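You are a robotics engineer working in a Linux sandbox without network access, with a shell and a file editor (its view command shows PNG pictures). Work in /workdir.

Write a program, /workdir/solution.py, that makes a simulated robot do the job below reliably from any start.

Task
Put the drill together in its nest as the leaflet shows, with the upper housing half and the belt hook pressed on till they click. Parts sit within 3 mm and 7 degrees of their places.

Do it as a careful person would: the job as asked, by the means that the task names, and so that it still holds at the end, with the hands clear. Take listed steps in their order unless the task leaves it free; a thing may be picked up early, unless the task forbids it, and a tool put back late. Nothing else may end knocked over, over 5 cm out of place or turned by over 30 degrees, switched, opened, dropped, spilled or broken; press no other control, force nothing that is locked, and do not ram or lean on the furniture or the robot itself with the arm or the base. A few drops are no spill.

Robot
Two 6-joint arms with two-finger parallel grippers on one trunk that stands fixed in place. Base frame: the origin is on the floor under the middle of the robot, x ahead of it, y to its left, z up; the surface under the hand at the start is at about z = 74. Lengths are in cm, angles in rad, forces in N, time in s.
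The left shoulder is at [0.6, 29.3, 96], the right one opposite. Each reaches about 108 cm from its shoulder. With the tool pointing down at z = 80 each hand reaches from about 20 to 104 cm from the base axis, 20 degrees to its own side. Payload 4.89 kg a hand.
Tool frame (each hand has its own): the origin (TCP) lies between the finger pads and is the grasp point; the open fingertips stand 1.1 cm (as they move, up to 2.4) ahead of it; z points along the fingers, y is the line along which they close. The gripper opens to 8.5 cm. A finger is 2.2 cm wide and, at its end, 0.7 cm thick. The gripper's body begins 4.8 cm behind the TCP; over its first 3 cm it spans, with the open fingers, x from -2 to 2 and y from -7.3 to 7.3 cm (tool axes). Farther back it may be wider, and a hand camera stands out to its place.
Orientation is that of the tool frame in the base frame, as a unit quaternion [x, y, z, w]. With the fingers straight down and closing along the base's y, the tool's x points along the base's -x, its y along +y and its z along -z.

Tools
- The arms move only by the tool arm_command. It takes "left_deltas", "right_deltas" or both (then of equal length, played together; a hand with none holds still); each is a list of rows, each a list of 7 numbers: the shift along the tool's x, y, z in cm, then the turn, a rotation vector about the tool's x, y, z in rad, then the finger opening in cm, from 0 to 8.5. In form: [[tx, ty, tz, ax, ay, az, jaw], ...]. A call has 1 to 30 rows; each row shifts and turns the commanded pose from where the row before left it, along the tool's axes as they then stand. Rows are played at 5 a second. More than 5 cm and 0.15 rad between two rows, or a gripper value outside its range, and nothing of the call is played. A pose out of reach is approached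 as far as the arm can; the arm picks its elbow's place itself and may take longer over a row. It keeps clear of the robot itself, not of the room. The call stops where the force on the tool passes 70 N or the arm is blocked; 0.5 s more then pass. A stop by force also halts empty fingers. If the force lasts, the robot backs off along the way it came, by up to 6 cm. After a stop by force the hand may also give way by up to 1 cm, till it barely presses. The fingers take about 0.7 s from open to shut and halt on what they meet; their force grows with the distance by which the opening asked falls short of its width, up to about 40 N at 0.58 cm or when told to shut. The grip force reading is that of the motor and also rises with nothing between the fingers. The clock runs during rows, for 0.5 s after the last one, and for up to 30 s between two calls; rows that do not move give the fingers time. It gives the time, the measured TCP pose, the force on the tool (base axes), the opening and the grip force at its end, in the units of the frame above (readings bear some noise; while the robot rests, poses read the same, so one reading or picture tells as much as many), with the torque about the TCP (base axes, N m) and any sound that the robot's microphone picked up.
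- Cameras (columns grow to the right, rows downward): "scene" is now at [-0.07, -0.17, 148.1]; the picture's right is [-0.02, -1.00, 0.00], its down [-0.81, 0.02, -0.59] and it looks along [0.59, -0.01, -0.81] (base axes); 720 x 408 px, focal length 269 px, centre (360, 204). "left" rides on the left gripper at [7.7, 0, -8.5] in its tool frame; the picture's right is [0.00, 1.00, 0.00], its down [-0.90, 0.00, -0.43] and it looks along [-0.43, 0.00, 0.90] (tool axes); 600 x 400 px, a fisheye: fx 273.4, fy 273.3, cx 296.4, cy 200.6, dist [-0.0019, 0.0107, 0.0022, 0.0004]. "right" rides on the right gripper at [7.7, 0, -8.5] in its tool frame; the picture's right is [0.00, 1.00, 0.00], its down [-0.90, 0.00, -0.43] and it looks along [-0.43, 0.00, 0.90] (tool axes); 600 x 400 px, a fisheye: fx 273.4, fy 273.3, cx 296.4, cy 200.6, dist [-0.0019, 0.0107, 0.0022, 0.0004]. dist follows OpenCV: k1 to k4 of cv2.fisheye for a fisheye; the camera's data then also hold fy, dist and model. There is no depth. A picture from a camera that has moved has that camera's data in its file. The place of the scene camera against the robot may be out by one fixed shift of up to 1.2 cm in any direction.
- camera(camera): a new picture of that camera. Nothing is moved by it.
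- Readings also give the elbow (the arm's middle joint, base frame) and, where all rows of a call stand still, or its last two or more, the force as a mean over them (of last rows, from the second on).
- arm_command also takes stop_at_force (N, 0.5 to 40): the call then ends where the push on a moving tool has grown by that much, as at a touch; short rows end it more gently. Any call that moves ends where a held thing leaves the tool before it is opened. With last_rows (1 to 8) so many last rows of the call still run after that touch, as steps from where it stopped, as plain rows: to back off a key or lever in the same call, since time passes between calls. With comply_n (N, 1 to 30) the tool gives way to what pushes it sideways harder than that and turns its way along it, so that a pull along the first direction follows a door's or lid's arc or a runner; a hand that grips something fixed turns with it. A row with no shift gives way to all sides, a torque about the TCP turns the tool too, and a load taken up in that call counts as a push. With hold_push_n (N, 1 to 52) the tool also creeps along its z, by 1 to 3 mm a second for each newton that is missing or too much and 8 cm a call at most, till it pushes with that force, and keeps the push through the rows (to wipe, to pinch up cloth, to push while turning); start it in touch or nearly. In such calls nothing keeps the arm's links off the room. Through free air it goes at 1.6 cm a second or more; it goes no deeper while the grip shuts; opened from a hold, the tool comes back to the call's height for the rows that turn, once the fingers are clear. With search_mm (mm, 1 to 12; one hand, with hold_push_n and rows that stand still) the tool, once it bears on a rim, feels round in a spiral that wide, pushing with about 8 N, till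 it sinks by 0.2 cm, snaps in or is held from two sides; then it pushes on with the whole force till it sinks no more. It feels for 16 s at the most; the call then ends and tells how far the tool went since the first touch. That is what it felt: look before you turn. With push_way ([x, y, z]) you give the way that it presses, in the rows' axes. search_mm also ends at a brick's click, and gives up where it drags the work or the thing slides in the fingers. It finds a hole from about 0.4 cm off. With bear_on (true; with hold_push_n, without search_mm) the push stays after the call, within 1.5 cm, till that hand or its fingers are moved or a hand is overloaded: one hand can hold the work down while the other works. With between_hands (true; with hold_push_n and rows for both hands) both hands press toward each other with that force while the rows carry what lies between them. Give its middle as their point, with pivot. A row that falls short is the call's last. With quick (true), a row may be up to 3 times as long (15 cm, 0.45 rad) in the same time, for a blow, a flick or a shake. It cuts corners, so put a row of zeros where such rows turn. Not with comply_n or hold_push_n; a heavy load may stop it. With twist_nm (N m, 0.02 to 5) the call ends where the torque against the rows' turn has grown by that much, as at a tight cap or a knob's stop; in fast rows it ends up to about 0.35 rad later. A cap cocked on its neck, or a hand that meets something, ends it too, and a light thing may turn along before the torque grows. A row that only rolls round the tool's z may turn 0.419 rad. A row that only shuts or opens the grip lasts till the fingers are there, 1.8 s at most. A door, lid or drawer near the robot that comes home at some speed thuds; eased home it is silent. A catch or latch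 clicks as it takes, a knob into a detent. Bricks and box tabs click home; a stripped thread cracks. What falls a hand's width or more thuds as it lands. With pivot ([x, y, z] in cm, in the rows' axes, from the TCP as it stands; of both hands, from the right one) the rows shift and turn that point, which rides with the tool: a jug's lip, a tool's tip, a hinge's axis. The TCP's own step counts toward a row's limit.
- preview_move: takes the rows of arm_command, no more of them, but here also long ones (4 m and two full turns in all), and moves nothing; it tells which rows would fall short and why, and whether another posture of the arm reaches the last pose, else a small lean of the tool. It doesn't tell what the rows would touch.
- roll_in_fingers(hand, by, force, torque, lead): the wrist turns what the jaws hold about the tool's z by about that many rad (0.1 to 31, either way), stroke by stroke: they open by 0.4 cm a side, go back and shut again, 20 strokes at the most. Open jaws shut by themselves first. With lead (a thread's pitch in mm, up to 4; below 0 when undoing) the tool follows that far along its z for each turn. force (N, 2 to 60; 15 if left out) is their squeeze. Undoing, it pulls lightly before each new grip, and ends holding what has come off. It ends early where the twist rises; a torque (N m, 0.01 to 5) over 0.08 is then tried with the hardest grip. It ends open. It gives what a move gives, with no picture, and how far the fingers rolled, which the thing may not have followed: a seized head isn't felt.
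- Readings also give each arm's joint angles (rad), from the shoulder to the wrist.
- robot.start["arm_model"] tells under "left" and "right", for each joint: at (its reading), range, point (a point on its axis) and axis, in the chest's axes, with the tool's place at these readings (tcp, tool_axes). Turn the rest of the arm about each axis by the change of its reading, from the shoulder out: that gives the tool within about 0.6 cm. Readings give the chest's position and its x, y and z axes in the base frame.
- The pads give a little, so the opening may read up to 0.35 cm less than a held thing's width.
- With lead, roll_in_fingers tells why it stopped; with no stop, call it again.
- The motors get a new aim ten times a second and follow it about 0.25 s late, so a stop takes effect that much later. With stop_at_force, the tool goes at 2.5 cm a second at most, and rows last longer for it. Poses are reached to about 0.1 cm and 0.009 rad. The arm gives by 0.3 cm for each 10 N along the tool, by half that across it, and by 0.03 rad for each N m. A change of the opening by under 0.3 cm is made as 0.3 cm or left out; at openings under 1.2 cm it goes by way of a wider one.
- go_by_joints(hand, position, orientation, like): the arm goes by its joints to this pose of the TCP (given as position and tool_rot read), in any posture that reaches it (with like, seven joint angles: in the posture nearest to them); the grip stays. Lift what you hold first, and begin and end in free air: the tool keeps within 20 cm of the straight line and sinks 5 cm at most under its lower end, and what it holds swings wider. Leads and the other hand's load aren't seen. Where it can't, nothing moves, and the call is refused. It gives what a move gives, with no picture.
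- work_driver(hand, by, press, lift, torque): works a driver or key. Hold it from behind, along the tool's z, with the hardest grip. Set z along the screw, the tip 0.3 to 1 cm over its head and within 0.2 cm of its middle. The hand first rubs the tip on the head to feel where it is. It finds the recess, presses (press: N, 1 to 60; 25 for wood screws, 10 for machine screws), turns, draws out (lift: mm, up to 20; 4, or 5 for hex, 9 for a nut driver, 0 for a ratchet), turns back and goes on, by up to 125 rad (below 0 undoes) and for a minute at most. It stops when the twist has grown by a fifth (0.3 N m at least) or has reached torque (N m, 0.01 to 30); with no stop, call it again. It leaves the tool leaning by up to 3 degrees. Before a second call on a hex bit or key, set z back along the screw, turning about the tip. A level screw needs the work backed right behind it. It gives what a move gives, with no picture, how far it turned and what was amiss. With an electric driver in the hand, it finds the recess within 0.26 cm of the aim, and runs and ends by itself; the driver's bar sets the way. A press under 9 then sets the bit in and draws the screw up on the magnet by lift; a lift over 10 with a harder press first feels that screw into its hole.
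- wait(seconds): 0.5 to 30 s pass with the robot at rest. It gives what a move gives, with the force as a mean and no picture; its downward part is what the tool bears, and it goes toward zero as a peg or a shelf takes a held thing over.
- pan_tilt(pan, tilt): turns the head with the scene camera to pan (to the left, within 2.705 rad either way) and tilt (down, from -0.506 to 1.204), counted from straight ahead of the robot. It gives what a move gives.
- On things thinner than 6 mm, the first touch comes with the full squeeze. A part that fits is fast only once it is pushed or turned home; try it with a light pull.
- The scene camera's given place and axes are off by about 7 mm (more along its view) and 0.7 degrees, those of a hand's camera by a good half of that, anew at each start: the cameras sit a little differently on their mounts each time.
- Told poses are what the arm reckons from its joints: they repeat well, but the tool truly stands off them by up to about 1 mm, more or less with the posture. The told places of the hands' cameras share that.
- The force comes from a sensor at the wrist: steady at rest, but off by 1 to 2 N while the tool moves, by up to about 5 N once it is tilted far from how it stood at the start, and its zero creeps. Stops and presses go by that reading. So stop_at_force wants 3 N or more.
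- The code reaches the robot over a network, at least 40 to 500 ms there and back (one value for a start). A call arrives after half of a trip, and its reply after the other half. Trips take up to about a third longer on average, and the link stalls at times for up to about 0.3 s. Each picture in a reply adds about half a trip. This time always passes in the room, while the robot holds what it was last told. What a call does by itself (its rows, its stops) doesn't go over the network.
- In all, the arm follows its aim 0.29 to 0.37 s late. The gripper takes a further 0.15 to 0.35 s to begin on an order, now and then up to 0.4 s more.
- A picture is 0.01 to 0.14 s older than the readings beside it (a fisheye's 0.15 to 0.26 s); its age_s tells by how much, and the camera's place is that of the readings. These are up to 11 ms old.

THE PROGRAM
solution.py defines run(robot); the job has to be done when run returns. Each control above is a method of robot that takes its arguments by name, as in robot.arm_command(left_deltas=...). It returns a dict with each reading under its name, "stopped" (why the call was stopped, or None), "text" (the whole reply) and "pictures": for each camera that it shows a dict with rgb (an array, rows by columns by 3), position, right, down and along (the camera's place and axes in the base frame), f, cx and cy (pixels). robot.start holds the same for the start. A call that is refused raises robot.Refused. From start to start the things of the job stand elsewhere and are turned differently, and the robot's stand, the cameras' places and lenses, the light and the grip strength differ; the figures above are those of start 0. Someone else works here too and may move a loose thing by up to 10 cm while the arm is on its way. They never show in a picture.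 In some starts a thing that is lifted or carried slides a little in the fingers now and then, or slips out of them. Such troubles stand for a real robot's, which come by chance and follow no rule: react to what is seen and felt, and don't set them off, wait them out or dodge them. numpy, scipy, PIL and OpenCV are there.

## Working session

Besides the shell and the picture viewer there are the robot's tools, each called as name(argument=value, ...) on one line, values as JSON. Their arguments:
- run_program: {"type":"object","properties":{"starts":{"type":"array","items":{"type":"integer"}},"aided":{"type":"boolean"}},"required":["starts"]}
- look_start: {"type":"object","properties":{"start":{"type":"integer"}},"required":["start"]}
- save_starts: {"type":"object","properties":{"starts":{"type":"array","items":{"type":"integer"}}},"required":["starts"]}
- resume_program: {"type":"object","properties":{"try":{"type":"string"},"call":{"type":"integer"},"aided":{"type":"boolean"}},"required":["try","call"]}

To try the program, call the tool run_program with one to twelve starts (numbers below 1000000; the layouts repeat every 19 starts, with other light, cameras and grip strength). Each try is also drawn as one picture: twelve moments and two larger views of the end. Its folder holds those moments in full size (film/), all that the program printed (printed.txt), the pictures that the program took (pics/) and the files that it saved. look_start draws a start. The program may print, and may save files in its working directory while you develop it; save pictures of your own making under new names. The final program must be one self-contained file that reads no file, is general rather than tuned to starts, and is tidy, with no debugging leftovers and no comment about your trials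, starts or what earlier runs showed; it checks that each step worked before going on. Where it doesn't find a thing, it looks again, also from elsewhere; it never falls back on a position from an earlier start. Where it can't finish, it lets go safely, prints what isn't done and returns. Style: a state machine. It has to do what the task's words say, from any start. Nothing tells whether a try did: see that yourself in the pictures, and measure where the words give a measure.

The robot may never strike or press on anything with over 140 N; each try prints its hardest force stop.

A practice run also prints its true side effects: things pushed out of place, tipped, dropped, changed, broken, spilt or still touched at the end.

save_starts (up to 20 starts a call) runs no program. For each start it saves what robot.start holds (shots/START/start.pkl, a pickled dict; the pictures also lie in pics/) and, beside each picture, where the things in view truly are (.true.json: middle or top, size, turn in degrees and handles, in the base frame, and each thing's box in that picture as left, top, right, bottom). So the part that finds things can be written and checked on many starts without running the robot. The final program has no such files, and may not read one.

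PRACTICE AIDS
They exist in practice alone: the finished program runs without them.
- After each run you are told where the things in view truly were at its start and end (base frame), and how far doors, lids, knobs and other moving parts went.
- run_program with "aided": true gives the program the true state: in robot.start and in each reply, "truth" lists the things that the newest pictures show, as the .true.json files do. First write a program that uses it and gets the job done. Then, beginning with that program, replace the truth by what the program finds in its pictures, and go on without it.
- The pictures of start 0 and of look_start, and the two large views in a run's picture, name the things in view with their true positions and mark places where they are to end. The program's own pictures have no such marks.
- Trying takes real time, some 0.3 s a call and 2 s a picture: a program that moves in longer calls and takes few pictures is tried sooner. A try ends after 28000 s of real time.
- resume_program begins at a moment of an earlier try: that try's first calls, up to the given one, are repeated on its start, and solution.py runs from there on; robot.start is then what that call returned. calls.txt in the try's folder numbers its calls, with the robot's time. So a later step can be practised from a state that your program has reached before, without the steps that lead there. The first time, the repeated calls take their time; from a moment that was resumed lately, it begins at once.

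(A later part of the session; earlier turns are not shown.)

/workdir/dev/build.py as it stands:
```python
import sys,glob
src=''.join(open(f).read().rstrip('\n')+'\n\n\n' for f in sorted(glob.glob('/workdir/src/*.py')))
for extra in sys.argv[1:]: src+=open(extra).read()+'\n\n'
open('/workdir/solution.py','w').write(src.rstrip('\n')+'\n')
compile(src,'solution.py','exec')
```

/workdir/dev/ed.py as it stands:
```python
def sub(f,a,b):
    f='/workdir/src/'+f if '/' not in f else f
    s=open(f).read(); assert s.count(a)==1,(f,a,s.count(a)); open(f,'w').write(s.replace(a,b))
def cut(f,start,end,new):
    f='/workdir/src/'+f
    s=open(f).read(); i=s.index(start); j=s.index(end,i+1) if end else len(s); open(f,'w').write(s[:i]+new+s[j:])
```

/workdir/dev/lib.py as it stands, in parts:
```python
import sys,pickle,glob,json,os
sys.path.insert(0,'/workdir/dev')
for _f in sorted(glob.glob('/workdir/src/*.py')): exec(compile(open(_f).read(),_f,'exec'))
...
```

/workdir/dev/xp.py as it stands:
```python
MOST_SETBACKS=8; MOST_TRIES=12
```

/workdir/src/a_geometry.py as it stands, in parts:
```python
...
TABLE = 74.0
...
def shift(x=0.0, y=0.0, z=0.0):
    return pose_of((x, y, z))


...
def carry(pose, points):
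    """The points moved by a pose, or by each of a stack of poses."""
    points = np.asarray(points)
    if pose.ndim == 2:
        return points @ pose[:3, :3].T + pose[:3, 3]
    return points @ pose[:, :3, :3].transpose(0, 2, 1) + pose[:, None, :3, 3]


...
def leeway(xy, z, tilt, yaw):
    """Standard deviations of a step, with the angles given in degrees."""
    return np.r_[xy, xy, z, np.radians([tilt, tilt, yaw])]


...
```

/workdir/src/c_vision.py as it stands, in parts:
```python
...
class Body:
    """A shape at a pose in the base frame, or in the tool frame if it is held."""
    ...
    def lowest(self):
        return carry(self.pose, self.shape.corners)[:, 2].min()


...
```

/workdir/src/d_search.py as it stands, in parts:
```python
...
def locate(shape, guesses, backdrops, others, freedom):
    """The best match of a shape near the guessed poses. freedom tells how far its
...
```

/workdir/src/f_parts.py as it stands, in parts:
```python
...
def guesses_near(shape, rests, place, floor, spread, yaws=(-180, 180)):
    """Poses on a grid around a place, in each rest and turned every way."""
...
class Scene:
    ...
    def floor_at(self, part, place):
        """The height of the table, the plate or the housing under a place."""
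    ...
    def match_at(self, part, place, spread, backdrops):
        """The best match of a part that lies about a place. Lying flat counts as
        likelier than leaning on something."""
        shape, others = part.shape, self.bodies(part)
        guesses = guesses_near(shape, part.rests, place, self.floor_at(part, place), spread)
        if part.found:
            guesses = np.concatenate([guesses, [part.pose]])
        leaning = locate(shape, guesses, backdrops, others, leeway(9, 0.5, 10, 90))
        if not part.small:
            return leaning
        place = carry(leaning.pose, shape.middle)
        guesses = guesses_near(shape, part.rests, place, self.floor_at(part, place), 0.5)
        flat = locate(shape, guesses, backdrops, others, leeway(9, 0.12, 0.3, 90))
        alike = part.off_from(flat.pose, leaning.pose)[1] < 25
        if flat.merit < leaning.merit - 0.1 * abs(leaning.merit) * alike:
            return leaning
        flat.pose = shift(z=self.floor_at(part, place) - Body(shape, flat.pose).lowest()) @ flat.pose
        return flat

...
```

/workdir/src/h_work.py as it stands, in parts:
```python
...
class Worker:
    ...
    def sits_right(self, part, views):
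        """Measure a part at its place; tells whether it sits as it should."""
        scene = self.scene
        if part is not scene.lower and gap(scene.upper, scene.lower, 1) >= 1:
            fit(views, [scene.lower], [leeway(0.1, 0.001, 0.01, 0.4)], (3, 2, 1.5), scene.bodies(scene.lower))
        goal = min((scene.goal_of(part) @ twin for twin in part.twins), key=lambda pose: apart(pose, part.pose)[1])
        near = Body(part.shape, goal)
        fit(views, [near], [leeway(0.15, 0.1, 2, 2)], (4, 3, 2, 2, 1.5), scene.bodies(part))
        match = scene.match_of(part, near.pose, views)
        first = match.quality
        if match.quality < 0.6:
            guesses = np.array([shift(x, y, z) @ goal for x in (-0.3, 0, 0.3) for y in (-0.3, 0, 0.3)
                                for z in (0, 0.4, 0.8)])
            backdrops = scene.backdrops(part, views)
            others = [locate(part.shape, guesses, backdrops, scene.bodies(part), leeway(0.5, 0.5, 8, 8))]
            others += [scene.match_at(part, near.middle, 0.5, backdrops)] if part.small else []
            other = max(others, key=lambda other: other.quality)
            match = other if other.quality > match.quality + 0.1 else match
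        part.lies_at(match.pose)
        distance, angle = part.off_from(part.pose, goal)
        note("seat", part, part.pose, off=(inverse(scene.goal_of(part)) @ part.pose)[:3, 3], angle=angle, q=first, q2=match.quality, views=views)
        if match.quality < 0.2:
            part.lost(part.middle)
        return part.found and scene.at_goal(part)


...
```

```bash
cd /workdir; python - <<'EOF'
import sys; sys.path.insert(0,'/workdir/dev')
from ed import *
sub('h_work.py','other.quality > match.quality + 0.1 else','other.quality > match.quality + 0.18 else')
sub('f_parts.py','''        if not part.small:
            return leaning
        place = carry(leaning.pose, shape.middle)
        guesses = guesses_near(shape, part.rests, place, self.floor_at(part, place), 0.5)
        flat = locate(shape, guesses, backdrops, others, leeway(9, 0.12, 0.3, 90))
''','''        place = carry(leaning.pose, shape.middle)
        floor = self.floor_at(part, place)
        if not part.small or floor > TABLE + 1:
            return leaning
        flat = locate(shape, guesses_near(shape, part.rests, place, floor, 0.5), backdrops, others,
                      leeway(9, 0.12, 0.3, 90))
''')
sub('f_parts.py','''shift(z=self.floor_at(part, place) - Body(shape, flat.pose).lowest())''','''shift(z=floor - Body(shape, flat.pose).lowest())''')
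EOF
python dev/build.py dev/spy.py dev/xp.py
```

```text
(no output)
```

run_program(starts=[26,28,24,25], aided=true)

```text
start 26: the program ran to its end; ended at 915 s after 414 calls; force stops 0; side effects: none; picture: runs/027_start26/film.png
truly, at the start (base frame, cm): lower housing half middle [63.8, 18.7, 76.3], turned -86.0 degrees; drive unit middle [77.0, -22.8, 77.6], turned -90.0 degrees; speed trigger middle [72.5, 0.0, 75.7], turned 38.0 degrees; motor controller middle [68.8, 6.9, 75.7], turned -22.0 degrees; terminal block middle [60.5, -39.3, 74.6], turned -27.0 degrees; lamp module middle [64.1, 7.9, 75.7], turned -54.0 degrees; gear selector middle [49.2, -16.6, 74.9], turned -160.0 degrees; reversing bar middle [61.5, -33.5, 77.4], turned -90.0 degrees; upper housing half middle [67.4, 54.2, 76.3], turned -84.0 degrees; belt hook middle [59.2, 32.1, 74.7], turned 155.0 degrees
truly, at the end (base frame, cm): lower housing half middle [70.0, 8.8, 77.1], turned -90.0 degrees; drive unit middle [76.9, 3.5, 78.8], turned -91.0 degrees; speed trigger middle [71.7, 8.5, 78.8], turned -90.0 degrees; terminal block middle [61.3, 9.5, 78.8], turned -90.0 degrees; reversing bar middle [74.0, 9.2, 78.8], turned -90.0 degrees; upper housing half middle [69.9, 8.8, 81.1], turned -90.0 degrees; belt hook middle [63.2, 8.9, 83.5], turned -90.0 degrees
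lower housing half: in place
drive unit: in place
speed trigger: not in place yet
motor controller: in place
terminal block: in place
lamp module: in place
gear selector: in place
reversing bar: in place
upper housing half: in place
belt hook: in place
The drill is put together.

start 28: the program ran to its end; ended at 808 s after 363 calls; force stops 0; side effects: none; picture: runs/027_start28/film.png
truly, at the start (base frame, cm): lower housing half middle [62.7, 24.6, 76.2], turned -93.0 degrees; drive unit middle [66.6, -9.2, 76.5], turned 170.0 degrees; speed trigger middle [71.2, -24.3, 75.5], turned 50.0 degrees; motor controller middle [47.3, 9.0, 74.9], turned -169.0 degrees; terminal block middle [44.5, -23.8, 75.4], turned -168.0 degrees; lamp module middle [61.5, 7.4, 75.7], turned -171.0 degrees; gear selector middle [45.0, 2.8, 74.5], turned -2.0 degrees; reversing bar middle [56.5, -33.5, 77.4], turned -90.0 degrees; upper housing half middle [74.0, 42.2, 76.3], turned -95.0 degrees; belt hook middle [43.1, 30.8, 74.7], turned -92.0 degrees; leaflet middle [90.5, -2.3, 87.3], turned -95.0 degrees
truly, at the end (base frame, cm): lower housing half middle [65.0, 8.8, 77.1], turned -90.0 degrees; drive unit middle [71.8, 3.5, 78.8], turned -90.0 degrees; speed trigger middle [66.7, 8.4, 78.8], turned -90.0 degrees; terminal block middle [56.3, 9.3, 78.8], turned -90.0 degrees; reversing bar middle [68.9, 9.2, 78.8], turned -90.0 degrees; upper housing half middle [64.9, 8.8, 81.1], turned -90.0 degrees; belt hook middle [58.2, 8.7, 83.5], turned -90.0 degrees
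lower housing half: in place
drive unit: in place
speed trigger: in place
motor controller: in place
terminal block: in place
lamp module: in place
gear selector: in place
reversing bar: in place
PUT_IN: the left arm did not arrive: stopped in row 7 (left hand): the held thing left the tool; the commanded pose is now the measured one
upper housing half: in place
belt hook: in place
The drill is put together.

start 24: the program ran to its end; ended at 835 s after 357 calls; force stops 0; side effects: none; picture: runs/027_start24/film.png
truly, at the start (base frame, cm): lower housing half middle [63.8, 18.8, 76.2], turned -177.0 degrees; drive unit middle [87.0, -27.8, 77.6], turned -90.0 degrees; speed trigger middle [60.0, -37.8, 74.9], turned -16.0 degrees; motor controller middle [87.7, -4.9, 75.7], turned -127.0 degrees; terminal block middle [47.9, -18.0, 75.4], turned -30.0 degrees; lamp module middle [82.6, -43.6, 74.9], turned 34.0 degrees; gear selector middle [76.2, -11.9, 75.7], turned 131.0 degrees; reversing bar middle [71.5, -38.5, 77.4], turned -90.0 degrees; upper housing half middle [85.9, 43.2, 76.3], turned 13.0 degrees; belt hook middle [64.3, 4.0, 74.7], turned -61.0 degrees
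truly, at the end (base frame, cm): lower housing half middle [80.0, 3.7, 77.1], turned -90.0 degrees; drive unit middle [86.8, -1.5, 78.8], turned -90.0 degrees; speed trigger middle [81.7, 3.4, 78.8], turned -90.0 degrees; terminal block middle [71.2, 4.3, 78.8], turned -90.0 degrees; reversing bar middle [83.9, 4.1, 78.8], turned -90.0 degrees; upper housing half middle [79.9, 3.8, 81.3], turned -90.0 degrees; belt hook middle [73.2, 3.8, 83.7], turned -89.0 degrees
lower housing half: in place
drive unit: in place
speed trigger: in place
motor controller: in place
terminal block: in place
lamp module: in place
gear selector: in place
reversing bar: in place
upper housing half: in place
belt hook: not in place yet
belt hook: in place
The drill is put together.

start 25: the program ran to its end; ended at 846 s after 392 calls; force stops 0; side effects: none; picture: runs/027_start25/film.png
truly, at the start (base frame, cm): lower housing half middle [59.4, 3.0, 76.3], turned -90.0 degrees; drive unit middle [73.7, -65.8, 76.5], turned -142.0 degrees; speed trigger middle [46.2, -11.3, 75.3], turned 135.0 degrees; motor controller middle [47.8, -55.9, 75.2], turned 8.0 degrees; terminal block middle [55.9, -23.9, 76.2], turned -126.0 degrees; lamp module middle [69.9, -18.0, 75.7], turned 88.0 degrees; gear selector middle [60.9, -31.6, 75.7], turned -40.0 degrees; reversing bar middle [51.5, -58.5, 77.4], turned -90.0 degrees; upper housing half middle [51.8, 28.7, 76.3], turned 176.0 degrees; belt hook middle [73.7, -10.4, 74.7], turned 165.0 degrees
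truly, at the end (base frame, cm): lower housing half middle [59.9, -16.2, 77.1], turned -90.0 degrees; drive unit middle [66.8, -21.5, 78.7], turned -90.0 degrees; speed trigger middle [61.6, -16.6, 78.8], turned -90.0 degrees; terminal block middle [51.3, -15.7, 78.8], turned -90.0 degrees; gear selector middle [69.8, -18.1, 78.8], turned -90.0 degrees; reversing bar middle [63.9, -15.9, 78.8], turned -90.0 degrees; upper housing half middle [59.8, -16.2, 81.1], turned -90.0 degrees; belt hook middle [53.2, -16.2, 83.5], turned -90.0 degrees
lower housing half: in place
drive unit: in place
speed trigger: in place
motor controller: in place
terminal block: in place
lamp module: in place
gear selector: in place
reversing bar: in place
upper housing half: in place
belt hook: in place
The drill is put together.
```

```bash
cd /workdir && ls && ls runs | tail -20 && dev/tr.sh 027 180
```

```text
dev
pics
runs
shots
solution.py
src
start0
v
015_start0
016_start0
017_start0
018_start0
019_start19
020_start30
021_start30
022_start30
023_start21
023_start36
024_start55
025_start20
025_start31
026_start23
026_start32
026_start34
027_start24
027_start25
027_start26
027_start28
027_start24
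 18 survey drive quality=0.64 merits=[34.92  1.84] | e-t[ 0.03  0.35 -0.25] t1
 18 survey motor quality=0.42 merits=[5.24 0.76] | e-t[ 0.08  0.08 -0.01] t0
 25 relook motor distance=0.03 angle=0.00 quality=0.36 share=0.92 | e-t[ 0.04  0.09 -0.02] t0
 76 relook drive distance=0.04 angle=0.10 quality=0.69 share=0.94 | e-t[-0.01  0.33 -0.1 ] t1
 86 in hand drive moved=[ 0.    0.01 -0.04] turned=[-0.   0.5  0.1] quality=0.56 | e-t[-0.02  0.29 -0.05] t1
 88 in hand drive moved=[ 0.01 -0.   -0.01] turned=[0. 0. 0.] quality=0.56 | e-t[ 0.03  0.25 -0.05] t1
202 base lower moved=[-0.17 -0.04 -0.  ] | e-t[-0.2   0.06 -0.05] t0
248 relook reversi distance=0.12 angle=0.32 quality=0.53 share=1.00 | e-t[-0.14  0.09 -0.05] t0
259 in hand reversi moved=[-0.04 -0.   -0.16] turned=[ 0. -0. -0.] quality=0.46 | e-t[-0.08  0.03  0.08] t0
298 pressed upper left=0.00 clicked=True
321 base upper moved=[0.21 0.01 0.  ] | e-t[0.26 0.16 0.04] t0
326 touch belt left=0.58 stopped=True force=[-0.4  0.1  1.2]
331 search belt off=[-0.11 -0.24 -0.18] 
331 pressed belt left=-0.18 clicked=False
339 seat belt off=[-0.13 -0.    0.05] angle=4.93 q=0.54 q2=0.54 | e-t[ 0.04  0.1  -0.19] t6
## belt hook: not in place yet
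## The drill is put together.
027_start25
342 in hand upper moved=[-0.15  0.03  0.18] turned=[-0.1 -0.3 -0.1] quality=0.73 | e-t[ 0.08 -0.04 -0.05] t0
353 pressed upper left=0.01 clicked=True
383 pressed belt left=-0.24 clicked=True
## The drill is put together.
027_start26
 18 survey motor quality=0.49 merits=[6.09 3.95] | e-t[ 0.13 -0.08 -0.02] t0
 56 in hand motor moved=[ 0.  -0.  -0.2] turned=[-0.  0. -0.] quality=0.56 | e-t[ 0.04 -0.1   0.03] t0
124 measure drive quality=0.53 share=1.00 | e-t[0.13 0.1  0.14] t1
164 in hand speed moved=[-0.    0.   -0.04] turned=[0. 0. 0.] quality=0.57 | e-t[ 0.05 -0.25  0.07] t0
169 touch speed left=0.63 stopped=True force=[-0.4 -0.5  0.8]
170 search speed off=[-0.01 -0.2   0.07] 
178 seat speed off=[-0.11  0.02  0.23] angle=2.24 q=0.59 q2=0.59 | e-t[ 0.09 -0.09  0.24] t0
## speed trigger: not in place yet
228 in hand termina moved=[-0.04  0.    0.03] turned=[ 0. -0. -0.] quality=0.68 | e-t[-0.   -0.07 -0.25] t1
231 touch termina left=-0.24 stopped=True force=[ 2.1 -3.6  1.1]
250 base lower moved=[-0.01  0.15 -0.  ] | e-t[-0.07  0.16 -0.05] t0
346 seat gear off=[-0.05 -0.19  0.22] angle=6.31 q=0.47 q2=0.80 | e-t[ 0.02 -0.13  0.21] t0
350 seat reversi off=[-0.08 -0.39  0.13] angle=4.69 q=0.32 q2=0.52 | e-t[-0.21  0.05  0.13] t0
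379 pressed upper left=-0.03 clicked=True
405 pressed belt left=0.03 clicked=True
## The drill is put together.
027_start28
 85 in hand drive moved=[0.01 0.01 0.01] turned=[-0.  -2.   0.3] quality=0.55 | e-t[ 0.04  0.09 -0.1 ] t71
112 in hand speed moved=[0.07 0.   0.24] turned=[0.  6.1 0. ] quality=0.65 | e-t[ 0.06 -0.08  0.06] t5
200 in hand lamp moved=[-0.   -0.    0.21] turned=[-0. -0. -0.] quality=0.54 | e-t[ 0.03 -0.14 -0.  ] t0
255 in hand reversi moved=[-0.    0.    0.46] turned=[-0.  0.  0.] quality=0.53 | e-t[ 0.13 -0.12 -0.33] t1
259 touch reversi left=-0.34 stopped=False force=[-0.3 -0.4  3. ]
285 in hand upper moved=[-0.1   0.01  0.16] turned=[-1.  -0.7  0.1] quality=0.68 | e-t[ 0.15 -0.08 -0.06] t0
   STOP 286 stopped in row 7 (left hand): the held thing left the tool
## PUT_IN: the left arm did not arrive: stopped in row 7 (left hand): the held thing left the tool
325 pressed upper left=0.03 clicked=True
354 pressed belt left=0.01 clicked=True
## The drill is put together.
```

```bash
cd /workdir && wc -l src/*.py && cat src/i_job.py
```

```text
   324 src/a_geometry.py
   206 src/b_models.py
   250 src/c_vision.py
   245 src/d_search.py
   196 src/e_arms.py
   221 src/f_parts.py
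   180 src/g_plans.py
   372 src/h_work.py
   263 src/i_job.py
  2257 total
# ----------------------------------------------------------------------------
# The job, as a state machine.
# ----------------------------------------------------------------------------

State = enum.Enum("State", "FIND_BENCH SURVEY CHOOSE SEARCH INSPECT TAKE SET_ASIDE PUT_IN "
                           "LIFT_OUT PRESS PRESS_AGAIN CHECK LOOK_INSIDE RECOVER FINISH DONE")

SEARCH_ORDER = (0, 8, 1, 4, 6, 2, 7, 9, 3, 5)   # The plainest parts first.
MOST_MISSES = 2
MOST_TRIES = 20
MOST_SETBACKS = 25


class Job(Worker):
    """Each state is a method of the same name that gives the next state."""

    def __init__(self, robot):
        super().__init__(robot)
        self.part = self.plan = None
        self.final = False
        self.setbacks = 0

    def run(self, state=State.FIND_BENCH):
        while state is not State.DONE:
            try:
                state = getattr(self, state.name.lower())()
            except (Setback, self.robot.Refused) as setback:
                print(f"{state.name}: {setback}")
                self.setbacks += 1
                if state is State.FINISH:
                    break
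                state = State.RECOVER if self.setbacks < MOST_SETBACKS else State.FINISH
        self.report()

    def find_bench(self):
        """Find the nest and the leaflet, with more pictures if the first ones do not do."""
        scene, views = self.scene, self.first_views
        for y in (20, 35, 12):
            fixture = scene.find_fixture(views)
            if fixture.quality > 0.35:
                scene.fixture.lies_at(fixture.pose)
                leaflet = scene.find_leaflet(views)
                if leaflet.quality > 0.5 and leaflet.share > 0.04:
                    scene.leaflet.lies_at(leaflet.pose)
                    return State.SURVEY
            outward = [pointing_down((58, y * arm.side), 110, 0) @ turn("y", -20) for arm in self.arms]
            views = views[-2:] + [self.look_from(arm, pose) for arm, pose in zip(self.arms, outward)]
        print("The nest and the leaflet are not to be seen.")
        return State.FINISH

    def survey(self):
        """Look over the bench, calibrate both cameras on the way, and find the parts."""
        scene, views, poses = self.scene, [], []
        for arm, first in zip(self.arms, self.first_views):
            own = [first] + self.look_over_bench(arm)
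            poses.append(self.calibrate(arm, own))
            views += own
        scene.fixture.pose = between(*poses, 2)[0]
        scene.fixture.pose[2, 3] = TABLE
        for arm, pose in zip(self.arms, poses):
            arm.mount.bias += scene.fixture.position - pose[:3, 3]
        scene.leaflet.lies_at(scene.find_leaflet(views).pose)
        for part in (scene.parts[i] for i in SEARCH_ORDER):
            matches = scene.search(part, views)
            if matches:
                note("survey", part, matches[0].pose, quality=matches[0].quality, merits=np.array([m.merit for m in matches[:2]]))
            if matches and matches[0].quality > 0.4:
                part.lies_at(matches[0].pose)
            elif matches:
                part.lost(carry(matches[0].pose, part.shape.middle))
        return State.CHOOSE

    def choose(self):
        """Pick the part to deal with next: a missing one, one in the way, or the next step's."""
        scene = self.scene
        step = next((p for p in scene.parts if not p.seated), None)
        if step is None:
            return State.FINISH
        missing = [scene.parts[i] for i in SEARCH_ORDER if not scene.parts[i].found]
        in_the_way = [p for p in scene.loose() if (p is not step or p is scene.upper)
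                      and gap(p, self.planner.room_for_drill(), 1.0) < 1.0]
        self.part = (missing + in_the_way + [step])[0]
        self.final = not missing and not in_the_way
        self.part.tries += 1
        note("choose", self.part, None, save=True)
        if self.part.tries > MOST_TRIES:
            return State.FINISH
        if missing:
            return State.SEARCH
        return State.LOOK_INSIDE if self.final and step is scene.upper else State.INSPECT

    def search(self):
        """Look for a part round where it was last seen, then all over the bench."""
        part = self.part
        rounds = [lambda: self.look_round(part.last_seen)] if part.last_seen is not None else []
        rounds += [lambda yaw=yaw: [view for arm in self.arms for view in self.look_over_bench(arm, 23, yaw)]
                   for yaw in (35, -35)]
        for look in rounds:
            views = look()
            self.scene.review(views)
            for match in self.scene.search(part, views)[:3]:
                part.lies_at(match.pose)
                if self.measure(part, self.look_closely(self.nearest_arm(part.middle), part)):
                    return State.CHOOSE
                part.found = False
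        print(f"The {part.name} is nowhere to be seen.")
        return State.FINISH

    def inspect(self):
        """Measure the part and its neighbours from close by, and plan the move."""
        part, scene = self.part, self.scene
        plan = self.planner.for_part(part, self.final, scene.bodies(part))
        views = self.look_closely(plan.arm if plan else self.nearest_arm(part.middle), part)
        scene.review(views, part)
        if not self.measure(part, views):
            part.lost(part.middle)
            return State.CHOOSE
        if self.final and part in scene.inner and scene.at_goal(part):
            part.seated = True
            return State.CHOOSE
        for other in scene.loose(part):
            if other.small and gap(part, other, 4) < 4:
                self.measure(other, views)
        if not all(p.found for p in scene.parts):
            return State.CHOOSE
        self.plan = self.planner.for_part(part, self.final, scene.bodies(part))
        if self.plan:
            return State.TAKE
        self.part, self.final = self.planner.blocker(part, self.final), False
        if self.part is None or self.part.tries > MOST_TRIES:
            raise Setback(f"there is no way to take the {part.name}")
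        self.part.tries += 1
        return State.INSPECT

    def take(self):
        plan = self.plan
        if not self.still_there(plan):
            plan.part.lost(plan.part.middle)
        if not all(p.found for p in self.scene.parts):
            return State.CHOOSE
        self.grasp(plan)
        if not plan.part.small:
            self.measure_load(plan, plan.arm.look())
        return State.PUT_IN if plan.final else State.SET_ASIDE

    def set_aside(self):
        """Lay the load on its free spot."""
        plan = self.plan
        view = self.look_from(plan.arm, shift(z=4) @ plan.tool_at_target())
        self.measure_load(plan, view)
        self.make_sure_of_room(plan, [view])
        if self.lower_onto(plan, 0.6) > 0.6:
            raise Setback(f"something is under the {plan.part.name}")
        self.let_go(plan)
        return State.CHOOSE

    def put_in(self):
        """Lower the load into its place, feeling for it if it catches on a rim. The upper
        half could knock other parts that way, so it is first aimed anew."""
        plan, part = self.plan, self.plan.part
        plan.arm.clicked = False
        self.make_sure_of_room(plan, self.aim(plan))
        caught = self.lower_onto(plan, part.travel + 0.3) > part.proud + 0.27
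        if caught and (plan.misses or part is not self.scene.upper):
            self.feel_in(plan)
        if plan.height_left() > part.proud + 0.27:
            return State.LIFT_OUT
        if part.proud:
            return State.PRESS
        self.let_go(plan)
        return State.CHECK

    def lift_out(self):
        """Raise a load that has not gone in."""
        plan = self.plan
        plan.arm.move(shift(z=plan.part.travel + 1) @ plan.arm.pose, stride=0.4)
        plan.misses += 1
        if plan.misses > MOST_MISSES:
            raise Setback(f"the {plan.part.name} does not go in")
        return State.PUT_IN

    def press(self):
        """Press the load home, feeling round for its seat if a straight push brings no click."""
        plan = self.plan
        note("prepress", plan.part, None, save=True)
        if not self.push_home(plan.arm):
            plan.arm.move(shift(z=1.2) @ plan.arm.pose, stride=0.4)
            plan.arm.push(30, rows=2, search_mm=3)
            note("search", plan.part, plan.arm.pose @ plan.arm.load.pose, off=step_between(plan.target, plan.arm.pose @ plan.arm.load.pose)[:3], text=True)
        plan.part.clicked = plan.arm.clicked
        note("pressed", plan.part, None, left=plan.height_left(), clicked=plan.arm.clicked)
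        if not plan.part.clicked and plan.height_left() > plan.part.proud / 2:
            return State.LIFT_OUT
        self.let_go(plan)
        return State.CHECK

    def press_again(self):
        """Press with the fingertips on a part that sits right but has not clicked."""
        self.part.clicked = self.push_with_fingertips(self.plan.arm, self.part)
        return State.CHECK if self.part.clicked else State.CHOOSE

    def check(self):
        """See whether the part sits in its place, and is fast if it has to be."""
        part, scene = self.part, self.scene
        views = self.look_closely(self.plan.arm, part)
        sits = self.sits_right(part, views)
        part.seated = part.clicked if part.proud else sits
        if part.clicked and not sits:
            part.lies_at(scene.goal_of(part))
        if part is scene.lower and sits:
            part.pose = levelled(part.pose, scene.goal_of(part)[2, 3])
        scene.review(views)
        print(f"{part.name}: {'in place' if part.seated else 'not in place yet'}")
        return State.PRESS_AGAIN if sits and not part.seated else State.CHOOSE

    def look_inside(self):
        """Make sure that the inner parts still sit right before the housing is closed."""
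        scene, arm = self.scene, self.plan.arm
        views = self.look_closely(arm, scene.lower)
        for part in scene.inner:
            part.seated = self.sits_right(part, views) or self.sits_right(part, self.look_closely(arm, part))
        return State.INSPECT if all(part.seated for part in scene.inner) else State.CHOOSE

    def recover(self):
        """Get the hands clear, and lay down what is still held."""
        if not self.scene.leaflet.found:
            return State.FIND_BENCH
        if self.plan is None:
            return State.CHOOSE if any(p.found for p in self.scene.parts) else State.SURVEY
        plan, arm = self.plan, self.plan.arm
        if arm.load and self.holds(plan):
            arm.move(shift(z=arm.lift_needed(arm.pose, CRUISE + 1.5)) @ arm.pose, stride=1.0)
            plan.target, plan.final = self.planner.spot_for_load(plan), False
            if plan.target is None:
                raise Setback(f"there is no spot for the {plan.part.name}")
            arm.travel(shift(z=4) @ plan.tool_at_target(), self.scene.bodies())
            self.lower_onto(plan, 2.0)
            self.let_go(plan)
            return State.CHOOSE
        if arm.load:
            plan.part.lost(arm.pose[:3, 3])
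            arm.load = None
        if arm.lift_needed(arm.pose, CRUISE + 2) > 0:
            arm.set_jaw(max(plan.opening, arm.width))
            self.withdraw(arm)
        return State.CHOOSE

    def finish(self):
        """Let go of anything held, at the height of what is under it, and get the hands clear."""
        for arm in self.arms:
            if arm.load:
                arm.move(shift(z=TABLE - arm.bodies_at(arm.pose)[1].lowest()) @ arm.pose, stride=0.4, stop_at_force=5)
                self.let_go(self.plan)
            self.park(arm)
        return State.DONE

    def report(self):
        left = [part.name for part in self.scene.parts if not part.seated]
        print(f"Not done: {', '.join(left)}." if left else "The drill is put together.")


def run(robot):
    Job(robot).run()
```

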